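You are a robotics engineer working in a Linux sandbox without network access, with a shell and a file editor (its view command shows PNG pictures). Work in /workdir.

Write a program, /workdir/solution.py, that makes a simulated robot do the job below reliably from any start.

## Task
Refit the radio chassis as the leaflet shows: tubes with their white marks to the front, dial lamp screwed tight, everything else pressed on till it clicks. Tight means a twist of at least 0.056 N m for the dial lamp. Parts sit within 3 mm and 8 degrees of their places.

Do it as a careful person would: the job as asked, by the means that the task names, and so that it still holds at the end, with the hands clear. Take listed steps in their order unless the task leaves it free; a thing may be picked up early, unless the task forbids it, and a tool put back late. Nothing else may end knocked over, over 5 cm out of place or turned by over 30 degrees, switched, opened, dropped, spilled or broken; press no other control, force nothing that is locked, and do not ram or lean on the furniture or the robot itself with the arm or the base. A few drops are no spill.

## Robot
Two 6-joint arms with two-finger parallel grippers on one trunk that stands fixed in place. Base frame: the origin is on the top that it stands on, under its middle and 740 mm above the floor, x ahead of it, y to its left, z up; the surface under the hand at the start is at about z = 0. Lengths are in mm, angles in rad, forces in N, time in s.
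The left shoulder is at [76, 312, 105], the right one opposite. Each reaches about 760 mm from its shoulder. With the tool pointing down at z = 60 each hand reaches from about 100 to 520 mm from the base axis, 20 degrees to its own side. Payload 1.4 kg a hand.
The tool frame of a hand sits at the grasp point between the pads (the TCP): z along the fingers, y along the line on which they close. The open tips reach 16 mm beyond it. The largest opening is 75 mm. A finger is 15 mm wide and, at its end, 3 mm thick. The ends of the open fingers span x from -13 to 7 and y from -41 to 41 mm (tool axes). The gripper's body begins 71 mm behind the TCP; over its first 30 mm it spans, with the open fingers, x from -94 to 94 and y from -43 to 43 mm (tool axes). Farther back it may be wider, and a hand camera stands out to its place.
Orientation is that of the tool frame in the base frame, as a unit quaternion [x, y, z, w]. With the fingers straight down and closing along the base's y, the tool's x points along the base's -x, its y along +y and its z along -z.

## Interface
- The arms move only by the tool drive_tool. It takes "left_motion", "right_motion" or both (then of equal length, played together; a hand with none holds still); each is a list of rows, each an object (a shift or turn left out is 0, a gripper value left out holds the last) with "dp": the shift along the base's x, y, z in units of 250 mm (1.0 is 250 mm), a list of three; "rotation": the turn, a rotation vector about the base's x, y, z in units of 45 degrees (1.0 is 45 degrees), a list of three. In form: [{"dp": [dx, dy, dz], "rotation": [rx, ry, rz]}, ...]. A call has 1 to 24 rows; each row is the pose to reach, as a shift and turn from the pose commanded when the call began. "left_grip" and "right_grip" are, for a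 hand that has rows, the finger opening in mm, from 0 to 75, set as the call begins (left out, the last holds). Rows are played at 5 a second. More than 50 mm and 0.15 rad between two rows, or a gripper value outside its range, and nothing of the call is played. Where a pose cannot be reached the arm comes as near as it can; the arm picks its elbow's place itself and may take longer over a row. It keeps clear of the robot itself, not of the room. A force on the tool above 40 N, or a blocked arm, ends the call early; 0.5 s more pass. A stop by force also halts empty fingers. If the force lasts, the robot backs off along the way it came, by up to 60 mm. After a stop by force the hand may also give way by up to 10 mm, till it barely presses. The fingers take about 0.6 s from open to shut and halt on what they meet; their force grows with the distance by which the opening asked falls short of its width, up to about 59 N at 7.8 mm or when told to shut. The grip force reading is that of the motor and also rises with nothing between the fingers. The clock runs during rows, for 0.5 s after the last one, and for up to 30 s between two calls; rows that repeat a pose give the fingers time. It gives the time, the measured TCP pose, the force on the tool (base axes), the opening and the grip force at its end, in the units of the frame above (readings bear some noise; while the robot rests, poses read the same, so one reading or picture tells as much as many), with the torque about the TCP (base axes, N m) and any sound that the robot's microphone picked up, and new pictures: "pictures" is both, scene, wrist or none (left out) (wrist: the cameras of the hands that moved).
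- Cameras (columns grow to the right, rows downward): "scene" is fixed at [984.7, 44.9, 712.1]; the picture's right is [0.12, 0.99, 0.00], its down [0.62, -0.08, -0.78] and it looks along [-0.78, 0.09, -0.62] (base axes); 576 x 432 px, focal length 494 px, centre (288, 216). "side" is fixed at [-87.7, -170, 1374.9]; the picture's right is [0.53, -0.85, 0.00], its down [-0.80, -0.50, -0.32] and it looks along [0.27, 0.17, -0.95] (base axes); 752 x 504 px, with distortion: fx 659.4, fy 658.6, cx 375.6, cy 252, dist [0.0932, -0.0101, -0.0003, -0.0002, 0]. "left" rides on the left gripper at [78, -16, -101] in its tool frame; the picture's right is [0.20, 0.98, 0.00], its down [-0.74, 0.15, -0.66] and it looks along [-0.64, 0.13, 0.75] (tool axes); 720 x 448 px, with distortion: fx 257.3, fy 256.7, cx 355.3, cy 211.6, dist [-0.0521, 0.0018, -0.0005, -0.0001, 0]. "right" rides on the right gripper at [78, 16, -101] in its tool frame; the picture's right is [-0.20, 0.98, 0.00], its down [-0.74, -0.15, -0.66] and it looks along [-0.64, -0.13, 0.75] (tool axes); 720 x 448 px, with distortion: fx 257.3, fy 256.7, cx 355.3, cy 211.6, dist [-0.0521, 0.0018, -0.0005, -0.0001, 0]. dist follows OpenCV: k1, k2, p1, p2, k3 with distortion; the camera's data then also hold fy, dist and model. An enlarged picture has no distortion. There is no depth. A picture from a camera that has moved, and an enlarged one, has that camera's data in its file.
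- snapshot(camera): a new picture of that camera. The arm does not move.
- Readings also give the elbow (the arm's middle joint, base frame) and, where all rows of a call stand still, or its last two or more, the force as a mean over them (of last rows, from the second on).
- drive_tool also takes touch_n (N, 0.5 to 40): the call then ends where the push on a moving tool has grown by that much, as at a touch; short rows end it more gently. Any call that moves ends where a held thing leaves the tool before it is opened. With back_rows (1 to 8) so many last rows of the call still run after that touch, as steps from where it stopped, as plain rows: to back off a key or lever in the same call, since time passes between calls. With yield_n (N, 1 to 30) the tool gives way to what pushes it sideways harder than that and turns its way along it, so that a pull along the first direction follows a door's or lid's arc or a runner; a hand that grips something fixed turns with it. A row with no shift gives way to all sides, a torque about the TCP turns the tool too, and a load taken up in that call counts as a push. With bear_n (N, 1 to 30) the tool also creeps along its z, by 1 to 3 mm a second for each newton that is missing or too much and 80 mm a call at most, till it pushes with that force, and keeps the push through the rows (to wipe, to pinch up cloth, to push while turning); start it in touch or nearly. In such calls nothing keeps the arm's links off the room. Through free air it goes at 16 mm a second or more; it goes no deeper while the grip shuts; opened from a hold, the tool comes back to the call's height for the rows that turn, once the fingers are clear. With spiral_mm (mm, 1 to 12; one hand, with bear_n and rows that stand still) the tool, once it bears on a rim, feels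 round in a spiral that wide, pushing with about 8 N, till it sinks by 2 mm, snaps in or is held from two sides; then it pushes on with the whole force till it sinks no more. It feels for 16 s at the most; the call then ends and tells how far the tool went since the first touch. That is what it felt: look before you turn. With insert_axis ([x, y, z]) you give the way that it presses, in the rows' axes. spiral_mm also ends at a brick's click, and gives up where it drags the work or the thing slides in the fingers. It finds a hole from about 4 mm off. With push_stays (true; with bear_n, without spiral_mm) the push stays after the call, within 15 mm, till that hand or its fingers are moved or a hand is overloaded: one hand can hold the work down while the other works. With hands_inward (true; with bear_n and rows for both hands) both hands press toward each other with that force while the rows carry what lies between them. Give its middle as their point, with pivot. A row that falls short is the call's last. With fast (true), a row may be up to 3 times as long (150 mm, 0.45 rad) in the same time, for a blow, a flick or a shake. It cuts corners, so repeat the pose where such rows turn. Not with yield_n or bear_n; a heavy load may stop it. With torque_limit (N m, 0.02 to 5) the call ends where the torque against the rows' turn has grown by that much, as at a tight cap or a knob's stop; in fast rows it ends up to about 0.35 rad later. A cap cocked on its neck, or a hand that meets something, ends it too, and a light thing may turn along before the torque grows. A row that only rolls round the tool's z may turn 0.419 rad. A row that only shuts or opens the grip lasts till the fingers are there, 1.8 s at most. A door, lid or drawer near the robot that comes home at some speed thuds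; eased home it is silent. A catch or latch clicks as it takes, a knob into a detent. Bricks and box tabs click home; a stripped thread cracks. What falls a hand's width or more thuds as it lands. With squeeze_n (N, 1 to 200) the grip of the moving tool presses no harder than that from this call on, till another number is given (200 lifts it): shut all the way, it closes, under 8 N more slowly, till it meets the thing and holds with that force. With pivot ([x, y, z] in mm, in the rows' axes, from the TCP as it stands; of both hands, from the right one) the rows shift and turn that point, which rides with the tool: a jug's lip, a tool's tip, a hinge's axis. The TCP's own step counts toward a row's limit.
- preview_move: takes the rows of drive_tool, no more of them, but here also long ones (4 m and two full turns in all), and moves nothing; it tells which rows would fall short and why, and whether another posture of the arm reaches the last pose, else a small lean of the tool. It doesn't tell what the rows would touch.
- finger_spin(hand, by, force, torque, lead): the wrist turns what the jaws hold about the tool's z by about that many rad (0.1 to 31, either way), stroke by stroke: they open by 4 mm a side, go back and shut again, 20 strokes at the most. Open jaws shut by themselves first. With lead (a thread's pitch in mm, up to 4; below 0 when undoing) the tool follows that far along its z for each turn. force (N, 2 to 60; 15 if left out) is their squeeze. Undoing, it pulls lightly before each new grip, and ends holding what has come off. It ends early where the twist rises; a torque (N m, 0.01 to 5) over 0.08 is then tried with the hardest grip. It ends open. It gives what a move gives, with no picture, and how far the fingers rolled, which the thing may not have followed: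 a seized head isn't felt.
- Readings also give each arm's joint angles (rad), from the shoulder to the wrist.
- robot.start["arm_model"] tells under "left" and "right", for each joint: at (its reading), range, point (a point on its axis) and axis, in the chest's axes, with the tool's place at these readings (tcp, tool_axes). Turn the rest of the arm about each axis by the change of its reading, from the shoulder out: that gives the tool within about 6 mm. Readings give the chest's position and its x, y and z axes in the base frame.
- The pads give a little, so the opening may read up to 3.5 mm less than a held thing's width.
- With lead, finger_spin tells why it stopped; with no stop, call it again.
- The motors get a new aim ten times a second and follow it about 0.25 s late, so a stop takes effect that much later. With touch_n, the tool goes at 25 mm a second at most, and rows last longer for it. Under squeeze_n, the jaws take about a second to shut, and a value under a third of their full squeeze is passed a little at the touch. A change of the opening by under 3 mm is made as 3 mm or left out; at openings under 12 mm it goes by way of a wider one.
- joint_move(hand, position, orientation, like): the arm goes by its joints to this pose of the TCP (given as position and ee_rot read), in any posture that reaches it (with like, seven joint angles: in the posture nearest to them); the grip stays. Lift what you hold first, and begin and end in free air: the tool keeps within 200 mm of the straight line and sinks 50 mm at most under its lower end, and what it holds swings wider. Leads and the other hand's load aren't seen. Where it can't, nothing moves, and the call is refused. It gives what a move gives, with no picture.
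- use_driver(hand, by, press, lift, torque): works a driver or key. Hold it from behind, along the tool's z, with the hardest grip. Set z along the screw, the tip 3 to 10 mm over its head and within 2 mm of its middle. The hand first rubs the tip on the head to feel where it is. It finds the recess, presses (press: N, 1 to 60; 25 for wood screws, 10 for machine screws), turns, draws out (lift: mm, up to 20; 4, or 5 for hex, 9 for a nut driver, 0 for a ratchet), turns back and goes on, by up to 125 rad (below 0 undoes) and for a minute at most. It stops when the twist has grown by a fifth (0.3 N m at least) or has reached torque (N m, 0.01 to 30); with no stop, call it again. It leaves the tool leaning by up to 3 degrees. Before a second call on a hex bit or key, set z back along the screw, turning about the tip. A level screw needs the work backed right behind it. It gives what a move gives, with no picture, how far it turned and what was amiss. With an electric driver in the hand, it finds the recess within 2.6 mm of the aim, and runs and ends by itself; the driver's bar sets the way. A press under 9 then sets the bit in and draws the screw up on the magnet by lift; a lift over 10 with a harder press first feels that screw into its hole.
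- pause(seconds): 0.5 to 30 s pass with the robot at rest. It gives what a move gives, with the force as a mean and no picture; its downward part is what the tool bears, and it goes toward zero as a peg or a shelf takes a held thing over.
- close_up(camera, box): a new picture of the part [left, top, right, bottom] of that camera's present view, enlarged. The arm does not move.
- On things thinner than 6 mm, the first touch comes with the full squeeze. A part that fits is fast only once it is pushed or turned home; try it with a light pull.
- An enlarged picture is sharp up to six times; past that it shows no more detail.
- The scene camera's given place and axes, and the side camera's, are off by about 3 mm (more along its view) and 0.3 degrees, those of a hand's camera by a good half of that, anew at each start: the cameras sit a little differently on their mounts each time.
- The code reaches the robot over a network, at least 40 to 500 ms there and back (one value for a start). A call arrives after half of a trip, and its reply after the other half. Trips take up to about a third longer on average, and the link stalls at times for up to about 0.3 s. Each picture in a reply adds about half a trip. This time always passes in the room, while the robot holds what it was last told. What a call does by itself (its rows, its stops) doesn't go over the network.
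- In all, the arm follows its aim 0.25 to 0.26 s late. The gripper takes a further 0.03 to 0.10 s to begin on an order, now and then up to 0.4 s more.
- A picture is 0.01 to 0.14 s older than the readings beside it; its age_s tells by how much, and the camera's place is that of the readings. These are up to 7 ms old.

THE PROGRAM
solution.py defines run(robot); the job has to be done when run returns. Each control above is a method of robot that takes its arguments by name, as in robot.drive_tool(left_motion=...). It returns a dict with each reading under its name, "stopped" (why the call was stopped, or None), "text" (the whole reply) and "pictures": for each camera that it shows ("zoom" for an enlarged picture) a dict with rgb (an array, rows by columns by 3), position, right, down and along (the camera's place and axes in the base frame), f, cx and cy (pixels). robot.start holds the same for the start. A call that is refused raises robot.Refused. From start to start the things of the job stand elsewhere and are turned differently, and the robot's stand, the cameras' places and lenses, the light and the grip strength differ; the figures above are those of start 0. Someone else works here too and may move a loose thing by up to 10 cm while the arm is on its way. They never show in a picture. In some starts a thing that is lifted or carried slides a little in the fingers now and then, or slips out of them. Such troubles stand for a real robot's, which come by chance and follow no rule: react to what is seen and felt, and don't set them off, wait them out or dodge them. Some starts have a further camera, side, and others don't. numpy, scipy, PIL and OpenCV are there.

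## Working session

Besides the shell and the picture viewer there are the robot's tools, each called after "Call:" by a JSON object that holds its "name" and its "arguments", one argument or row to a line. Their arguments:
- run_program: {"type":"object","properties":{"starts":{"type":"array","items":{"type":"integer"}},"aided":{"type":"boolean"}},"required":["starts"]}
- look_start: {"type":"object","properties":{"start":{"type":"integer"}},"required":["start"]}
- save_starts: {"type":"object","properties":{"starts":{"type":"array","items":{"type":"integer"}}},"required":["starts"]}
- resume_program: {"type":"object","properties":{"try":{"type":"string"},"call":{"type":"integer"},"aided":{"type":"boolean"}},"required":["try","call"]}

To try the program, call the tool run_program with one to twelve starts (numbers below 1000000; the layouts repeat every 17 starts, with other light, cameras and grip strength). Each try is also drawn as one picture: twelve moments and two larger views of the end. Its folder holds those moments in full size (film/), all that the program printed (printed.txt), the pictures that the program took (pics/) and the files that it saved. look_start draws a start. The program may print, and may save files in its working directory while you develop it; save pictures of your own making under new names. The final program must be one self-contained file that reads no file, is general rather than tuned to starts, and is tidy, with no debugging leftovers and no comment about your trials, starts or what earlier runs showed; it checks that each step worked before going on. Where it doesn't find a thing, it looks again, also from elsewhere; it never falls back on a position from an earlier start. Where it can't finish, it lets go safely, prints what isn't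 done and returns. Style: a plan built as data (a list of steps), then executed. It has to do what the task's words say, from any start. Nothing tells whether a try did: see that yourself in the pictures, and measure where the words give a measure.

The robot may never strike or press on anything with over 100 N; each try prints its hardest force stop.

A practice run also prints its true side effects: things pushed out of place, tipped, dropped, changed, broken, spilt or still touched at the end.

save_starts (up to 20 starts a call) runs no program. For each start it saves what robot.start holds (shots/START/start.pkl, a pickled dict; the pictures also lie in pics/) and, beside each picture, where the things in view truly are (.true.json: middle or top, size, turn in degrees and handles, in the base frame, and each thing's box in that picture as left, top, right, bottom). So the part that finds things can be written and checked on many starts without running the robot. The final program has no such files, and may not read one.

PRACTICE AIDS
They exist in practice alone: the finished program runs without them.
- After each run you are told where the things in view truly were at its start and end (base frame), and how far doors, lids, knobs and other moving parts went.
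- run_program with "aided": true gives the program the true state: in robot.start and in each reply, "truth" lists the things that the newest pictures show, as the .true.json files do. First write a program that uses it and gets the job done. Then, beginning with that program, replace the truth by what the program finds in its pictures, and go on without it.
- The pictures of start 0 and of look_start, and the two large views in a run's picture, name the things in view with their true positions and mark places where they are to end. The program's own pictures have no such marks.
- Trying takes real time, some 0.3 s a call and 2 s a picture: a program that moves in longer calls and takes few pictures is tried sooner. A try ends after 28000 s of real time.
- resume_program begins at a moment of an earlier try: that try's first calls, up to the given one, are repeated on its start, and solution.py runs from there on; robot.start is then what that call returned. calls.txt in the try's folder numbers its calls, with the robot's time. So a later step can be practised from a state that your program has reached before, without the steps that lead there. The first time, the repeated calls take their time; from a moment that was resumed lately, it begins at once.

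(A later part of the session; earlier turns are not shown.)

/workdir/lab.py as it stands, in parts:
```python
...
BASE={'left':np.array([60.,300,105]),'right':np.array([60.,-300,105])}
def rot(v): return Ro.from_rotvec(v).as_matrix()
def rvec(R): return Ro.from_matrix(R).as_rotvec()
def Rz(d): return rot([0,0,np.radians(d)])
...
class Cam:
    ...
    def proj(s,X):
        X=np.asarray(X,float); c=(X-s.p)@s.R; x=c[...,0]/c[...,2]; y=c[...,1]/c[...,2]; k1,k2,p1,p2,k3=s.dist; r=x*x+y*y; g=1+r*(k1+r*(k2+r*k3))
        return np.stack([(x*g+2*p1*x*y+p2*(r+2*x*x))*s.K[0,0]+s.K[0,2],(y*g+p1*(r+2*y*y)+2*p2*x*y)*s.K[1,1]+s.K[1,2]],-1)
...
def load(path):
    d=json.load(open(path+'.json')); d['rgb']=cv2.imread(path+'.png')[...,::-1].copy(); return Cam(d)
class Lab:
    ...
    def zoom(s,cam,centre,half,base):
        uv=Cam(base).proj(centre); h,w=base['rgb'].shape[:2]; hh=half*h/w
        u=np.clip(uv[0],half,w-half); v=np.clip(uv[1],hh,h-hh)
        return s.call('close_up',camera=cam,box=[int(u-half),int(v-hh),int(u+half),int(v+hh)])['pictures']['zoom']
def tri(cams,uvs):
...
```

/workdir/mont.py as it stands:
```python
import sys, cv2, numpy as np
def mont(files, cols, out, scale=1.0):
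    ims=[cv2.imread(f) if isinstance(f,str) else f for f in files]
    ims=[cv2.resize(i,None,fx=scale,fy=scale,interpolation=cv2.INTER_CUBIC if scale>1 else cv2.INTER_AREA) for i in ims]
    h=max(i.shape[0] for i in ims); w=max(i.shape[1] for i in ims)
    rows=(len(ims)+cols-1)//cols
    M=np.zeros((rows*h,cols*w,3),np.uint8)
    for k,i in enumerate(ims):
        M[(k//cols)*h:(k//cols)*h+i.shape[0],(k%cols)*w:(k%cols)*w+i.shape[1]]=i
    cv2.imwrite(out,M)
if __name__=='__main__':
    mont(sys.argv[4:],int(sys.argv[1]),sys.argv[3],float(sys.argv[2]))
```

Call:
{"name": "run_program", "arguments": {
  "starts": [0],
  "aided": true
}}

```text
start 0: the program ran to its end; ended at 54 s after 41 calls; force stops 0; side effects: none; picture: runs/006_start0/film.png
truly, at the start (base frame, mm): radio chassis middle [328.0, 129.0, 57.0], turned -86.0 degrees; large glass tube middle [382.0, 497.0, 67.0], turned -88.0 degrees; small glass tube middle [385.0, 432.0, 53.0], turned -68.0 degrees; small glass tube middle [387.0, 368.0, 53.0], turned -103.0 degrees; black metal tube middle [307.0, 495.0, 44.0], turned -113.0 degrees; black metal tube middle [310.0, 430.0, 44.0], turned -78.0 degrees; silver tube shield middle [202.0, -103.0, 28.0], turned 85.0 degrees; silver tube shield middle [403.0, -254.0, 29.0], turned 79.0 degrees; copper coil cover middle [506.0, 66.0, 18.0], turned 6.0 degrees; copper coil cover middle [357.0, -179.0, 27.0], turned -25.0 degrees; cream knob middle [421.0, -144.0, 19.0], turned -178.0 degrees; cream knob middle [186.0, -289.0, 13.0], turned 97.0 degrees; cream knob middle [235.0, -230.0, 19.0], turned 77.0 degrees; dial lamp middle [266.0, 408.0, 17.0], turned 30.0 degrees; brown felt board middle [321.0, 125.0,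 13.0], turned -88.0 degrees; radio leaflet middle [617.0, 8.0, 133.0], turned -93.0 degrees
truly, at the end (base frame, mm): radio chassis middle [328.0, 129.0, 57.0], turned -86.0 degrees; large glass tube middle [382.0, 497.0, 67.0], turned -88.0 degrees; small glass tube middle [385.0, 432.0, 53.0], turned -68.0 degrees; small glass tube middle [387.0, 368.0, 53.0], turned -103.0 degrees; black metal tube middle [307.0, 495.0, 44.0], turned -113.0 degrees; black metal tube middle [310.0, 430.0, 44.0], turned -78.0 degrees; silver tube shield middle [202.0, -103.0, 28.0], turned 85.0 degrees; silver tube shield middle [403.0, -254.0, 29.0], turned 79.0 degrees; copper coil cover middle [506.0, 66.0, 18.0], turned 6.0 degrees; copper coil cover middle [357.0, -179.0, 27.0], turned -25.0 degrees; cream knob middle [421.0, -144.0, 19.0], turned -178.0 degrees; cream knob middle [186.0, -289.0, 13.0], turned 97.0 degrees; cream knob middle [235.0, -230.0, 19.0], turned 77.0 degrees; dial lamp middle [266.0, 408.0, 17.0], turned 30.0 degrees; brown felt board middle [321.0, 125.0, 13.0], turned -88.0 degrees; radio leaflet middle [617.0, 8.0, 133.0], turned -93.0 degrees
[-0.02 -0.5   1.03 -2.56 -0.07 -0.1 ]
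3  right p [ 434.  -299.6  328.6] err [ 4.   0.4 -1.4] rot [0.66 0.73 0.04] F [1.8 1.  1.5] T [ 0.05  0.05 -0.03] w 74.9 0.2
5  right p [ 433.7 -299.7  328.9] err [ 3.7  0.3 -1.1] rot [ 0.6   0.57 -0.05] F [2.9 0.8 1.8] T [ 0.01  0.06 -0.03] w 36.0 0.1
[-0.23 -0.29  1.07 -2.82 -0.26  1.57]
7  right p [ 430.4 -299.6  335.8] err [0.4 0.4 5.8] rot [-0.59 -0.38 -0.35] F [-0.2  0.5  2.4] T [ 0.    0.07 -0.07] w 74.9 0.1
9  right p [ 430.3 -299.6  335.6] err [0.3 0.4 5.6] rot [-0.37 -0.38 -0.3 ] F [0.2 1.3 2.1] T [ 0.04  0.05 -0.06] w 36.0 0.0
[ 0.16 -0.28  1.11 -2.85  0.09 -1.75]
12  right p [ 430.9 -300.1  336. ] err [ 0.9 -0.1  6. ] rot [ 0.4  -0.66  0.49] F [-0.1  0.   1.9] T [0.   0.06 0.02] w 74.9 0.0
14  right p [ 430.8 -300.   335.8] err [ 0.8 -0.   5.8] rot [ 0.28 -0.55  0.45] F [0.1 0.  1.4] T [0.02 0.04 0.04] w 36.0 0.2
None
[-0.57  0.07 -0.12 -0.29 -0.08 -0.21]
17  left p [322.4 132.5 200. ] err [-7.6  2.5  0. ] rot [-0.06  1.07 -0.51] F [-2.   1.9 -2. ] T [-0.02  0.03 -0.05] w 74.9 0.0
[-0.46  0.35 -0.21 -0.4  -0.03 -0.11]
21  left p [391.8 131.6 134.9] err [-8.2  1.6 -0.1] rot [1.03 0.37 0.39] F [-3.1  1.5 -2.4] T [0.07 0.03 0.02] w 74.9 0.1
[-0.76  0.48 -0.4  -0.25 -0.04 -0.23]
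25  left p [339.4  32.1 138.4] err [-0.6  2.1  3.4] rot [-0.5  -0.45 -0.3 ] F [-3.2  3.8 -3.1] T [-0.03 -0.06 -0.01] w 74.9 0.0
[-0.44 -0.01  0.25 -0.4  -0.07 -0.43]
29  left p [299.3 176.1 124. ] err [-0.7 -3.9 -1. ] rot [-0.13  0.94 -1.16] F [ 2.1 -1.3  1.9] T [-0.01  0.06 -0.02] w 74.9 0.1
[ 0.41  0.26 -0.31 -0.28  0.14  0.39]
34  left p [392.3 436.9 188.8] err [-7.7 -3.1 -1.2] rot [0.27 1.11 1.1 ] F [-3.7 -2.1 -3.3] T [0.02 0.02 0.  ] w 74.9 0.1
[ 0.4   0.09  0.12 -0.38  0.07  0.39]
38  left p [330.  417.2 126.6] err [-0.  -2.8 -3.4] rot [-1.2   0.82  0.58] F [3.4 1.4 2.4] T [-0.05 -0.03  0.03] w 74.9 0.1
```

```bash
cd /workdir; python3 - <<'E'
from lab import *
import glob
from mont import mont
log=pickle.load(open('runs/006_start0/log.pkl','rb'))
Z=sorted(glob.glob('runs/006_start0/pics/*_zoom.png')); E=[e for e in log if e['name']=='close_up']
ims=[]
for k in range(6):
    c=load(Z[k][:-4]); st=E[k]['state']; p=np.array(st['right_position']); R=Ro.from_quat(st['right_ee_rot']).as_matrix()
    zs=np.arange(-200,40,1/2.5); xs=np.arange(-115,115,1/2.5); A,B=np.meshgrid(xs,zs,indexing='ij')
    X=np.stack([0*A,A,B],-1) if k<2 else np.stack([A,0*A,B],-1)
    uv=c.proj(X@R.T+p).astype(np.float32); im=cv2.remap(c.rgb,uv[...,0],uv[...,1],cv2.INTER_LINEAR)
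    im=(255*(im/255.)**0.6).astype(np.uint8)
    for z in range(-200,40,20):
        cv2.line(im,(int((z+200)*2.5),0),(int((z+200)*2.5),2000),(255,255,0) if z else (255,0,0),1); cv2.putText(im,str(z),(int((z+200)*2.5),12),0,0.4,(0,0,255))
    for x in range(-100,115,20):
        cv2.line(im,(0,int((x+115)*2.5)),(2000,int((x+115)*2.5)),(255,255,0) if x else (255,0,0),1); cv2.putText(im,str(x),(0,int((x+115)*2.5)),0,0.4,(0,0,255))
    ims.append(im[...,::-1].copy())
mont([ims[i] for i in (0,2,4,1,3,5)],3,'v/a.png')
mont(Z[6:15],3,'v/b.png',0.9); mont(Z[15:],3,'v/c.png',0.9)
E
```

```text
(no output)
```

View /workdir/v/a.png

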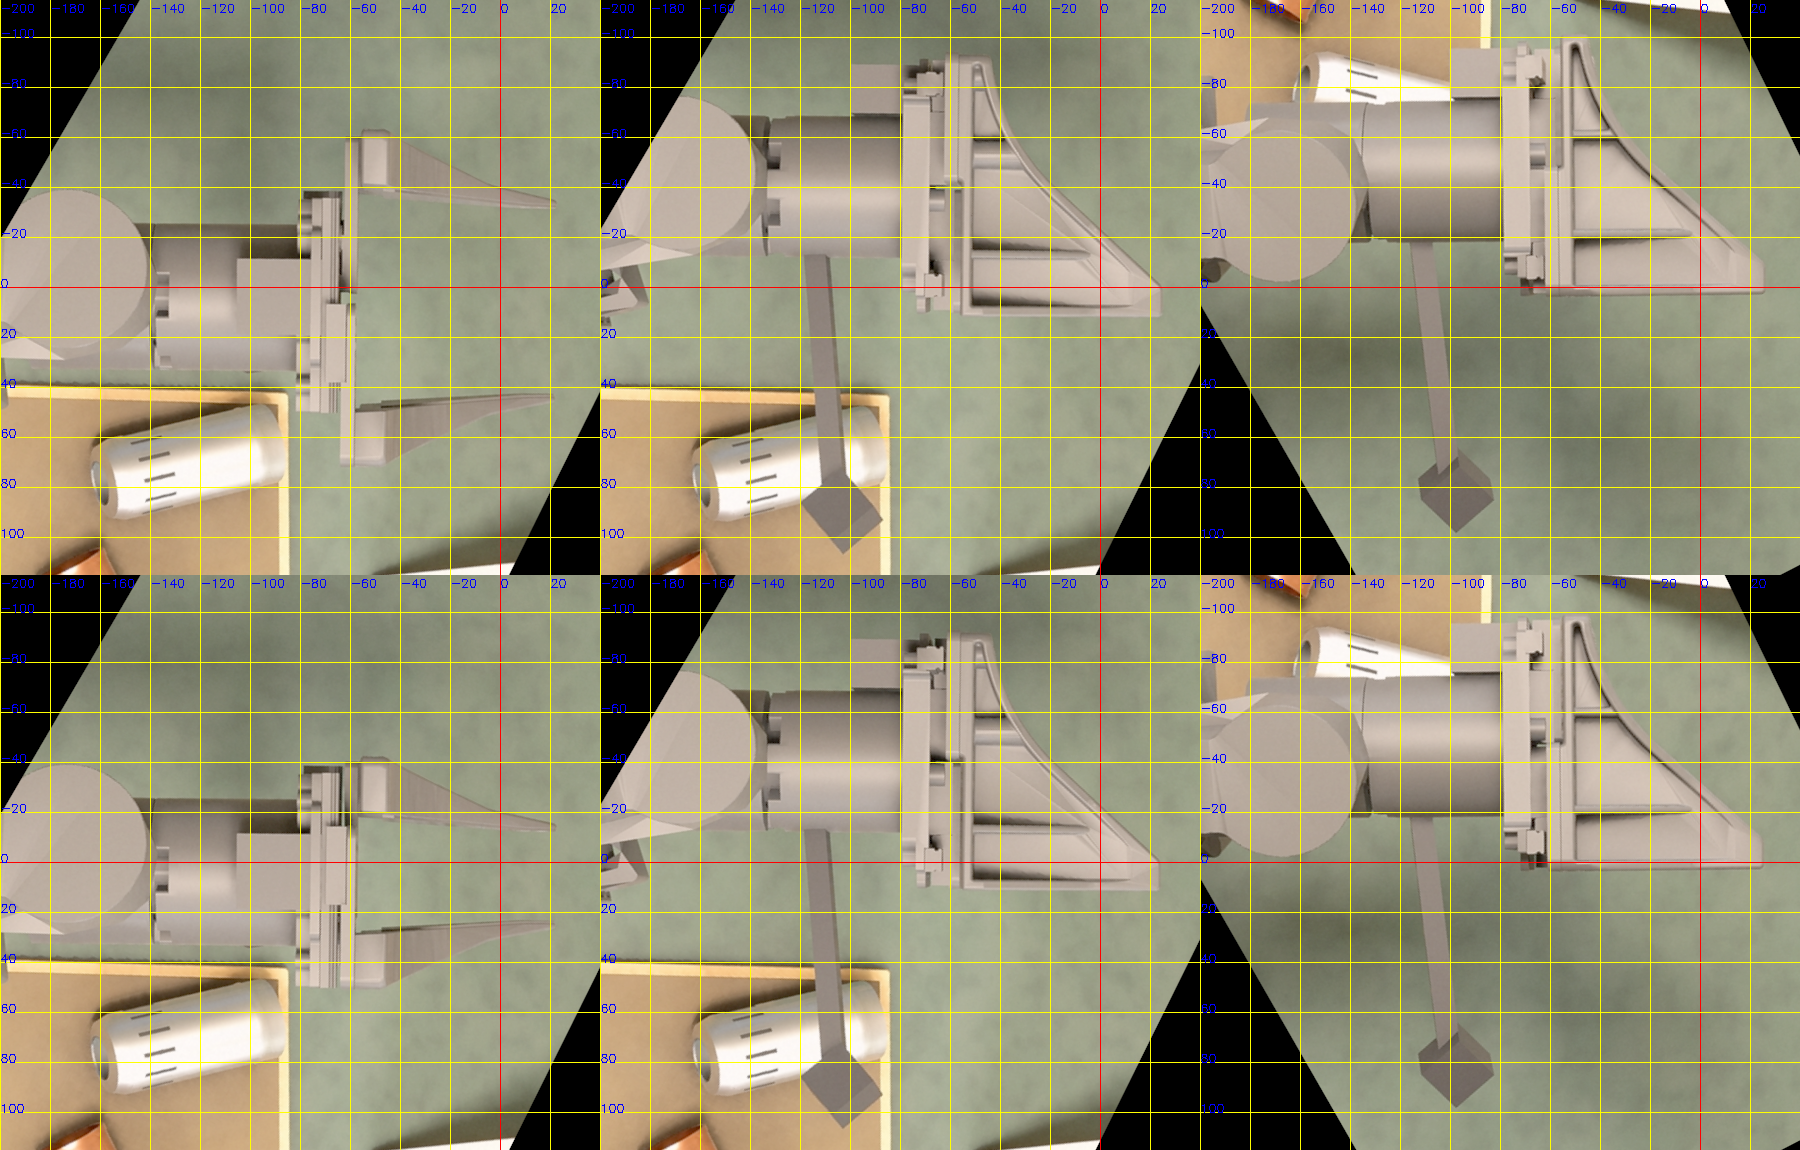

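View /workdir/v/b.png

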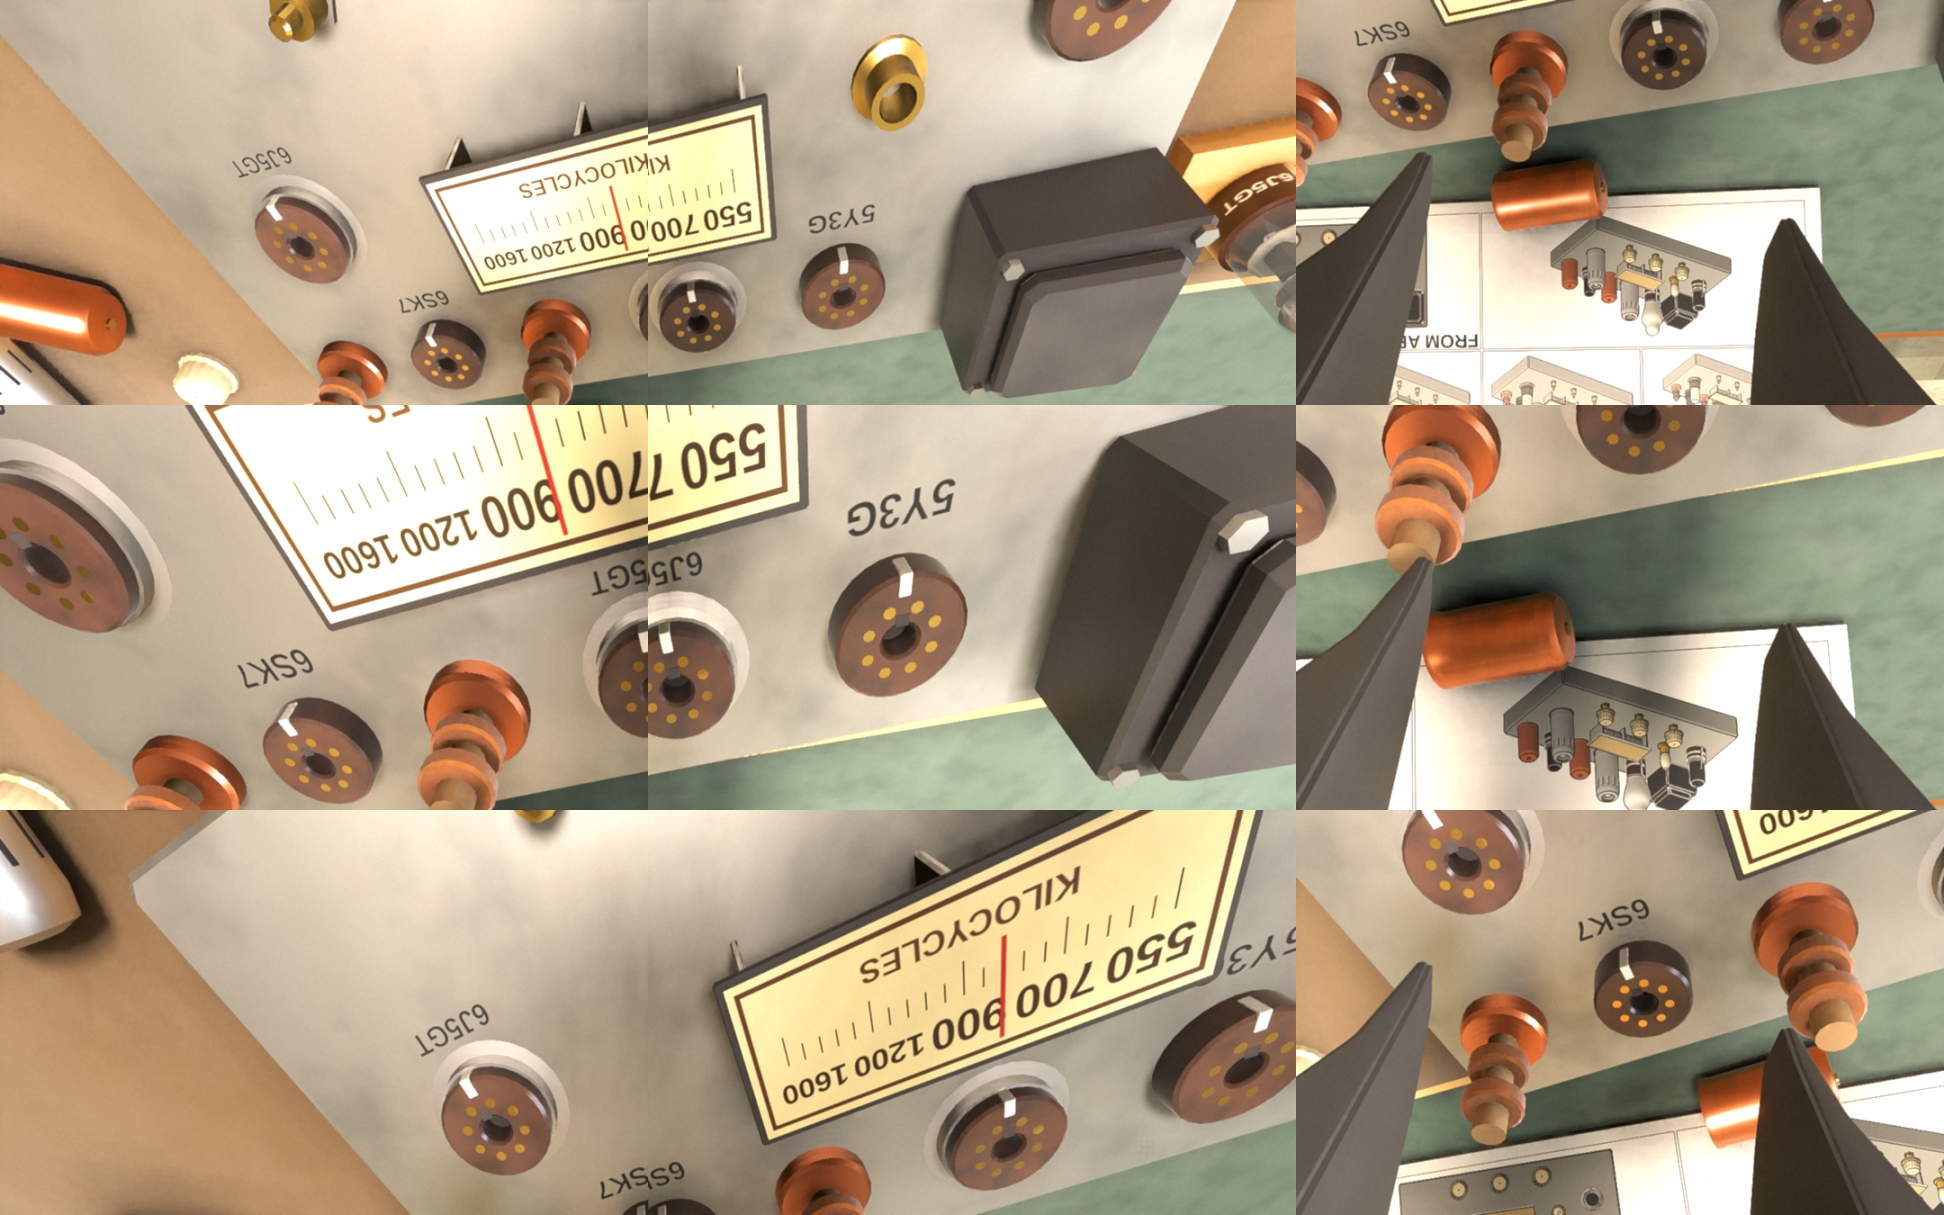

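```bash
cd /workdir
cat > vis.py <<'E'
"""Development version of the edge tracker."""
from lab import *
def unit(v): return v/np.linalg.norm(v,axis=-1,keepdims=True)
def ring(c,r,step=3.,a0=0,a1=2*np.pi):
    n=max(8,int(r*(a1-a0)/step)); a=a0+(np.arange(n)+.5)*(a1-a0)/n
    return np.array(c)+r*np.c_[np.cos(a),np.sin(a),0*a],np.c_[-np.sin(a),np.cos(a),0*a]
def line(a,b,step=5.,n=None):
    a,b=np.array(a,float),np.array(b,float); n=n or max(1,int(np.linalg.norm(b-a)/step)); t=(np.arange(n)+.5)/n
    return a+np.outer(t,b-a),np.tile(unit(b-a),(n,1))
def nring(c,r,n):
    a=(np.arange(n)+.5)*2*np.pi/n
    return np.array(c)+r*np.c_[np.cos(a),np.sin(a),0*a],np.c_[-np.sin(a),np.cos(a),0*a]
def sides(c,r0,z0,r1,z1,eye,n):
    e=eye-[c[0],c[1],0]; k=(r1-r0)/(z1-z0); h=np.hypot(e[0],e[1]); cs=np.clip((r0+k*(e[2]-z0))/h,-1,1); out=[]
    for s in (1,-1):
        a=np.arctan2(e[1],e[0])+s*np.arccos(cs); d=np.array([np.cos(a),np.sin(a)])
        out.append(line([*(c[:2]+r0*d),z0],[*(c[:2]+r1*d),z1],n=n))
    return out
def rect(x0,x1,y0,y1,z,nx,ny,gap=1.5):
    return [line([x0,y0+gap,z],[x0,y1-gap,z],n=ny),line([x1,y0+gap,z],[x1,y1-gap,z],n=ny),line([x0+gap,y0,z],[x1-gap,y0,z],n=nx),line([x0+gap,y1,z],[x1-gap,y1,z],n=nx)]
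G=dict(zt=49,b1x=-25,b1y=140,bigx=57,bigy=73,s1x=57,s1y=13,b2x=57,b2y=-96,s2x=-7,s2y=-124,lx=-14,ly=85,c1x=57,c1y=-42,c2x=57,c2y=-151,kx=-70,k1y=65,k2y=-5,k3y=-75,
 sr=16,sz=61,hr=4.6,lro=7,lri=5,lz=68,lfr=11.5,lfz=51,cr=17,cz=57,ctr=6,ctz=97,cwr=11,cwz=88,cwz2=74,kr=5,kz=66,ktr=3,ktz=75,dx0=-27,dx1=15,dy0=-56,dy1=48,dz=78,tx0=28,tx1=86,ty0=114,ty1=176,tz=94,px=93,py=178)
def chassis(g,eye):
    L=[];O=[]; zt=g['zt']
    def add(tag,*items):
        for it in items: L.append((tag,)+it)
    for k in ('b1','big','s1','b2','s2'):
        c=np.array([g[k+'x'],g[k+'y']])
        add('sock',nring([*c,g['sz']],g['sr'],32),nring([*c,g['sz']],g['hr'],12),*sides(c,g['sr'],zt+5,g['sr'],g['sz']-1,eye,2))
        if k in('b1','big','b2'): add('sockfoot',nring([*c,zt],g['sr'],32))
        O.append(('cyl',c,g['sr'],zt,g['sz']))
    c=np.array([g['lx'],g['ly']]); add('lamp',nring([*c,g['lz']],g['lro'],16),nring([*c,g['lz']],g['lri'],12),nring([*c,g['lfz']],g['lfr'],20),*sides(c,g['lro'],zt+4,g['lro'],g['lz'],eye,4)); O+=[('cyl',c,g['lro'],zt,g['lz'])]
    for k in ('c1','c2'):
        c=np.array([g[k+'x'],g[k+'y']]); add('coil',nring([*c,zt],g['cr'],32),nring([*c,g['cz']],g['cr'],32),nring([*c,g['ctz']],g['ctr'],14),nring([*c,g['cwz']],g['cwr'],20))
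        O+=[('cyl',c,g['cr'],zt,g['cz']),('cyl',c,g['ctr'],zt,g['ctz']),('cyl',c,g['cwr'],g['cwz']-6,g['cwz']),('cyl',c,g['cwr'],g['cwz2']-6,g['cwz2'])]
    for k in ('k1y','k2y','k3y'):
        c=np.array([g['kx'],g[k]]); add('shaft',*sides(c,g['kr'],zt+4,g['kr'],g['kz'],eye,4),*sides(c,g['ktr'],g['kz']+1,g['ktr'],g['ktz']-1,eye,3),nring([*c,g['ktz']],g['ktr'],8),nring([*c,g['kz']],g['kr'],10)); O+=[('cyl',c,g['kr'],zt,g['kz']),('cyl',c,g['ktr'],zt,g['ktz'])]
    add('dial',*rect(g['dx0'],g['dx1'],g['dy0'],g['dy1'],g['dz'],10,25)); O.append(('box',[g['dx0'],g['dy0'],zt],[g['dx1'],g['dy1'],g['dz']]))
    add('plate',*rect(-g['px'],g['px'],-g['py'],g['py'],zt,25,45,4)); O.append(('box',[-g['px'],-g['py'],9],[g['px'],g['py'],zt]))
    add('trans',*rect(g['tx0'],g['tx1'],g['ty0'],g['ty1'],zt,10,10,4),*rect(g['tx0'],g['tx1'],g['ty0'],g['ty1'],g['tz'],10,10,6)); O+=[('box',[g['tx0'],g['ty0'],zt],[g['tx1'],g['ty1'],g['tz']]),('box',[g['tx0']+6,g['ty0']+6,zt],[g['tx1']-6,g['ty1']-6,105])]
    return np.vstack([l[1] for l in L]),np.vstack([l[2] for l in L]),np.concatenate([[l[0]]*len(l[1]) for l in L]),O
STEPS=np.geomspace(1,150,26)
def visible(P,eye,O):
    X=P[:,None]+unit(eye-P)[:,None]*STEPS[:,None]; ok=np.ones(len(P),bool)
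    for o in O:
        if o[0]=='cyl': ins=(np.hypot(X[...,0]-o[1][0],X[...,1]-o[1][1])<o[2]-.25)&(X[...,2]>o[3])&(X[...,2]<o[4]-.25)
        else: ins=((X>np.array(o[1])+.25)&(X<np.array(o[2])-.25)).all(-1)
        ok&=~ins.any(1)
    return ok
def hand_hulls(w):
    h=w/2; H=[]
    for s in (1,-1):
        H.append([[x,s*(h+y),z] for z,x0,y0,y1 in ((17,-6,0,3),(-7,-25,0,8),(-27,-43,1,15),(-47,-70,2,28),(-64,-97,2,29)) for x in (x0,8) for y in (y0,y1)])
    H.append([[x,y,z] for x in (-97,7) for y in (-max(45,h+28),max(45,h+28)) for z in (-62,-88)]); H.append([[x,y,z] for x in (-75,-12) for y in (-32,32) for z in (-80,-170)])
    return [np.array(h,float) for h in H]
MOUNT={s:(np.array([78,y*16,-101.]),np.array([[-y*.203,.9792,0],[-.738,-y*.153,-.657],[-.6435,-y*.1334,.7537]]).T) for s,y in (('left',-1),('right',1))}
def handmask(c,side,w):
    m=np.zeros(c.rgb.shape[:2],np.uint8); t=Cam(c.d); t.p,t.R=MOUNT[side]
    for h in hand_hulls(w):
        cc=(h-t.p)@t.R; uv=cc[:,:2]/cc[:,2:]; uv=cv2.convexHull(uv.astype(np.float32))[:,0]
        pts=np.vstack([np.linspace(a,b,8) for a,b in zip(uv,np.roll(uv,-1,0))]); pts=np.clip(pts,-1.7,1.7)
        cv2.fillPoly(m,[t.proj(np.c_[pts,np.ones(len(pts))]@t.R.T+t.p).astype(np.int32)],1)
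    k=int(c.K[0,0]/257*5)*2+1
    return cv2.dilate(m,np.ones((k,k),np.uint8))>0
def prep(c):
    f=cv2.GaussianBlur(np.sqrt(c.rgb.astype(np.float32)/255+.03),(0,0),0.8)
    c.gx=cv2.Sobel(f,cv2.CV_32F,1,0,ksize=3)/8; c.gy=cv2.Sobel(f,cv2.CV_32F,0,1,ksize=3)/8
    if not hasattr(c,'mask'): c.mask=np.zeros(c.rgb.shape[:2],bool)
def samp(im,uv): return cv2.remap(im,uv[...,0].astype(np.float32),uv[...,1].astype(np.float32),cv2.INTER_LINEAR)
def inview(c,P,m=3):
    h,w=c.mask.shape; cc=(P-c.p)@c.R; uv=c.proj(P)
    ok=(cc[:,2]>20)&(np.hypot(cc[:,0],cc[:,1])<2.1*cc[:,2])&(uv[:,0]>m)&(uv[:,0]<w-1-m)&(uv[:,1]>m)&(uv[:,1]<h-1-m)
    ok[ok]=~c.mask[uv[ok,1].astype(int),uv[ok,0].astype(int)]
    return ok
def normals(c,P,T):
    uv=c.proj(P); t=unit(c.proj(P+.2*T)-uv); return uv,np.c_[-t[:,1],t[:,0]]
def response(c,uv,n,ds):
    X=uv[:,None]+n[:,None]*ds[:,None]; gx,gy=samp(c.gx,X),samp(c.gy,X)
    a=np.linalg.norm(gx*n[:,0,None,None]+gy*n[:,1,None,None],axis=-1); b=np.linalg.norm(gy*n[:,0,None,None]-gx*n[:,1,None,None],axis=-1)
    return np.maximum(a-b,0)
def peaks(c,uv,n,rng):
    ds=np.arange(-rng,rng+.25,.5); r=response(c,uv,n,ds); m=r[:,1:-1]; pk=(m>=r[:,:-2])&(m>r[:,2:])
    d=ds[1:-1]+.25*(r[:,:-2]-r[:,2:])/np.minimum(r[:,:-2]+r[:,2:]-2*m,-1e-9)*pk
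    return d,pk*m*m/(m*m+.025**2)
def nudge(c,x,about):
    Q=rot(x[3:]); c.p=about+Q@(c.p-about)+x[:3]; c.R=Q@c.R
def jac(c,P,n,about):
    uv=c.proj(P); g=np.stack([((c.proj(P+e*.01)-uv)*n).sum(1)/.01 for e in np.eye(3)],1)
    return -np.c_[g,np.cross(P-about,g)]
def coarse(c,P,T,rng,rolls):
    if not hasattr(c,'maps'):
        c.maps=[]
        for a in np.arange(8)*np.pi/8:
            u=np.linalg.norm(c.gx*np.cos(a)+c.gy*np.sin(a),axis=-1); v=np.linalg.norm(c.gy*np.cos(a)-c.gx*np.sin(a),axis=-1); m=np.maximum(u-v,0).astype(np.float32); m=m*m/(m*m+.03**2)*~c.mask
            s=c.K[0,0]/257 if c.K[0,0]<1000 else 2
            m=cv2.dilate(m,np.ones((3,3))); c.maps.append(cv2.GaussianBlur(m,(0,0),1.2*s)-cv2.GaussianBlur(m,(0,0),8*s))
        c.maps=np.array(c.maps)
    h,w=c.mask.shape; uv,n=normals(c,P,T); b=np.round(np.arctan2(n[:,1],n[:,0])/np.pi*8).astype(int)%8; best=(-1e9,)
    ax=unit(P.mean(0)-c.p); e1=unit(np.cross(ax,c.R[:,0])); e2=np.cross(ax,e1); R0=c.R.copy(); st=rng/14
    A,B=np.meshgrid(np.arange(-14,15)*st,np.arange(-14,15)*st); ab=np.c_[A.ravel(),B.ravel()]
    for r in rolls:
        c.R=rot(ax*r)@R0; u0=c.proj(P); R1=c.R
        c.R=rot(e1*.01)@R1; d1=(c.proj(P)-u0)/.01; c.R=rot(e2*.01)@R1; d2=(c.proj(P)-u0)/.01
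        X=np.rint(u0+ab[:,0,None,None]*d1+ab[:,1,None,None]*d2).astype(int); ins=(X[...,0]>=0)&(X[...,0]<w)&(X[...,1]>=0)&(X[...,1]<h)
        s=(c.maps[b,X[...,1].clip(0,h-1),X[...,0].clip(0,w-1)]*ins).sum(1); k=s.argmax()
        if s[k]>best[0]: best=(s[k],rot(e1*ab[k,0]+e2*ab[k,1])@R1)
    c.R=best[1]; return best[0]/len(P)
def track(c,model,sig=(6,4,2.5,1.5,1,.8),prior=(10,.06)):
    about=c.p.copy(); tot=np.zeros(6); W=np.diag([1/prior[0]**2]*3+[1/prior[1]**2]*3)
    for s in sig:
        P,T,tag,O=model(c.p); ok=inview(c,P); ok[ok]=visible(P[ok],c.p,O); P,T=P[ok],T[ok]
        if len(P)<20: return None
        uv,n=normals(c,P,T); d,w=peaks(c,uv,n,3*s+1); J=jac(c,P,n,about); x=np.zeros(6)
        for it in range(6):
            k=w*np.exp(-.5*((d-(J@x)[:,None])/s)**2); q=k.sum(1); m=(k*d).sum(1)/(q+1e-9); q=q/(q+.15)
            H=(J.T*q)@J/s**2/4; x=np.linalg.solve(H+W,(J.T*q)@m/s**2/4-W@tot)
        nudge(c,x,about); tot+=x
    return dict(ok=ok,n=n,target=uv+n*m[:,None],q=q,res=m-J@x,tag=tag[ok],H=H)
def draw(c,model,k=1,col=(0,255,0)):
    P,T,tag,O=model(c.p); ok=inview(c,P); ok[ok]=visible(P[ok],c.p,O); im=cv2.resize(c.rgb,None,fx=k,fy=k,interpolation=cv2.INTER_CUBIC)
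    for u in c.proj(P[ok]): cv2.circle(im,tuple(((u+.5)*k*16-8).astype(int)),14,col,-1,cv2.LINE_AA,4)
    return im
def views(run):
    import glob
    log=pickle.load(open(run+'/log.pkl','rb')); files=[f[:-4] for f in sorted(glob.glob(run+'/pics/*.png')) if not f.split('/')[-1].startswith('000')]; out=[]; used=set()
    for e in log:
        for name in e['pics']:
            f=next(f for f in files if f.endswith(name) and f not in used); used.add(f)
            c=load(f); c.name=e['args'].get('camera',name); c.e=e; c.file=f
            if c.name in BASE: c.mask=handmask(c,c.name,e['state'][c.name+'_grip_width'])
            out.append(c)
    return out
def toframe(c,p,R): c.p=(c.p-p)@R; c.R=R.T@c.R
E
cat > t1.py <<'E'
from vis import *; from mont import mont; import time
V=[]
for run,p,R in (('runs/005_start3',[352,130,0],Rz(0)),('runs/006_start0',[328,129,0],Rz(4))):
    for c in views(run):
        if run.endswith('0') and (c.name not in BASE or c.e['n']>32): continue
        toframe(c,np.array(p),R); c.p0,c.R0=c.p.copy(),c.R.copy(); prep(c); V.append(c)
model=lambda e: chassis(G,e); ims=[]
for c in V:
    t=time.time(); P,T,tag,O=model(c.p); ok=inview(c,P); ok[ok]=visible(P[ok],c.p,O)
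    if c.name in BASE and c.K[0,0]>300: c.p,c.R=last.p.copy(),last.R.copy(); s=0
    else: s=coarse(c,P[ok],T[ok],.11 if c.name in BASE else .015,np.radians([-4,-2,0,2,4]) if c.name in BASE else [0])
    r=track(c,model); last=c
    print(c.file[-20:],c.name,round(s,2),len(r['q']),r['q'].mean().round(2),c.p-c.p0,np.degrees(rvec(c.R@c.R0.T)),round(time.time()-t,2)); ims.append(draw(c,model)[...,::-1])
pickle.dump([(c.file,c.p,c.R) for c in V],open('v/poses.pkl','wb'))
mont([ims[i] for i in (0,3,6,7,9,12,15,16,17)],3,'v/a.png',0.85)
E
python3 t1.py
```

```text
start3/pics/004_zoom scene 0.33 460 0.55 [ -1.68   6.75 -12.54] [-0.22 -0.03  0.2 ] 0.21
start3/pics/005_zoom side 0.08 417 0.17 [-4.81  0.89 -5.33] [ 0.33  0.16 -0.32] 0.29
start3/pics/006_zoom scene 0.35 543 0.55 [-0.86 11.11 -7.48] [-0.25 -0.14  0.29] 0.22
start3/pics/008_zoom side 0.17 672 0.28 [11.07  2.25  6.09] [-0.23  0.48  0.41] 0.33
start3/pics/009_zoom scene 0.34 381 0.58 [-12.89   0.17   5.82] [ 0.32 -0.87  0.19] 0.2
start3/pics/010_zoom side 0.26 485 0.4 [10.78  4.15  1.48] [-0.25  0.17  0.54] 0.31
start3/pics/011_left left 0.35 719 0.67 [-5.73 -0.16 -5.19] [-0.84 -3.25 -2.09] 0.31
start3/pics/012_left left 0.26 620 0.62 [-7.05  3.16 -7.43] [-1.63 -3.25 -2.27] 0.29
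start3/pics/014_left left 0.31 472 0.62 [-2.07 -3.28 -3.54] [-0.37 -2.63 -1.6 ] 0.27
start3/pics/015_left left 0.27 645 0.65 [-6.07 -2.27 -9.76] [-1.91 -2.89 -2.08] 0.31
start3/pics/016_left left 0.2 504 0.64 [-6.59 -5.28 -8.96] [-2.   -3.11 -2.02] 0.25
start3/pics/018_left left 0.22 550 0.64 [-12.53  -1.29  -7.44] [-0.89 -3.85 -2.5 ] 0.26
start3/pics/019_left left 0.24 479 0.59 [-14.25  -5.86  -2.32] [-0.45 -3.5  -2.21] 0.24
start3/pics/021_left left 0.33 380 0.59 [-6.54  1.09 -5.83] [-0.24 -4.44 -2.24] 0.29
start3/pics/022_left left 0.26 153 0.59 [-9.55 -4.   -5.22] [ 0.05 -5.25 -1.4 ] 0.24
start0/pics/021_left left 0.33 608 0.65 [2.25 4.77 1.99] [ 2.54  1.58 -0.74] 0.35
start0/pics/022_zoom left 0 323 0.51 [4.15 5.13 3.84] [ 2.51  2.16 -0.64] 0.05
start0/pics/023_zoom left 0 283 0.59 [-0.42  9.16 -1.01] [ 1.82  0.78 -1.3 ] 0.05
start0/pics/024_zoom left 0 297 0.54 [-0.53  4.37 -1.52] [ 2.66  0.71 -0.74] 0.05
start0/pics/025_left left 0.26 481 0.61 [4.52 4.34 3.22] [ 2.23  2.51 -0.82] 0.29
start0/pics/027_zoom left 0 258 0.44 [5.17 3.94 5.51] [ 2.59  2.9  -1.17] 0.05
start0/pics/028_zoom left 0 151 0.56 [4.81 4.37 1.48] [ 2.33  2.26 -0.82] 0.04
start0/pics/029_zoom left 0 119 0.53 [-1.16  2.12  1.82] [ 2.85  0.87 -0.8 ] 0.03
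start0/pics/030_left left 0.25 491 0.63 [3.62 8.08 0.77] [ 2.48  0.46 -1.  ] 0.29
start0/pics/031_zoom left 0 69 0.69 [16.96 10.93  1.7 ] [ 1.74  3.38 -2.9 ] 0.03
start0/pics/032_zoom left 0 219 0.54 [7.72 7.48 3.26] [ 2.87  1.88 -1.21] 0.04
start0/pics/033_zoom left 0 276 0.41 [7.93 8.88 1.56] [ 1.58  1.95 -0.14] 0.05
start0/pics/034_left left 0.3 628 0.63 [3.62 5.91 2.6 ] [ 1.52  2.34 -1.33] 0.32
start0/pics/036_zoom left 0 122 0.52 [2.53 5.02 0.66] [ 1.33  1.76 -1.19] 0.03
start0/pics/037_zoom left 0 147 0.56 [ 4.2   4.22 -1.19] [ 2.24  2.19 -1.3 ] 0.03
start0/pics/038_zoom left 0 257 0.61 [-0.52  6.16 -1.32] [ 1.59  0.93 -1.5 ] 0.04
```

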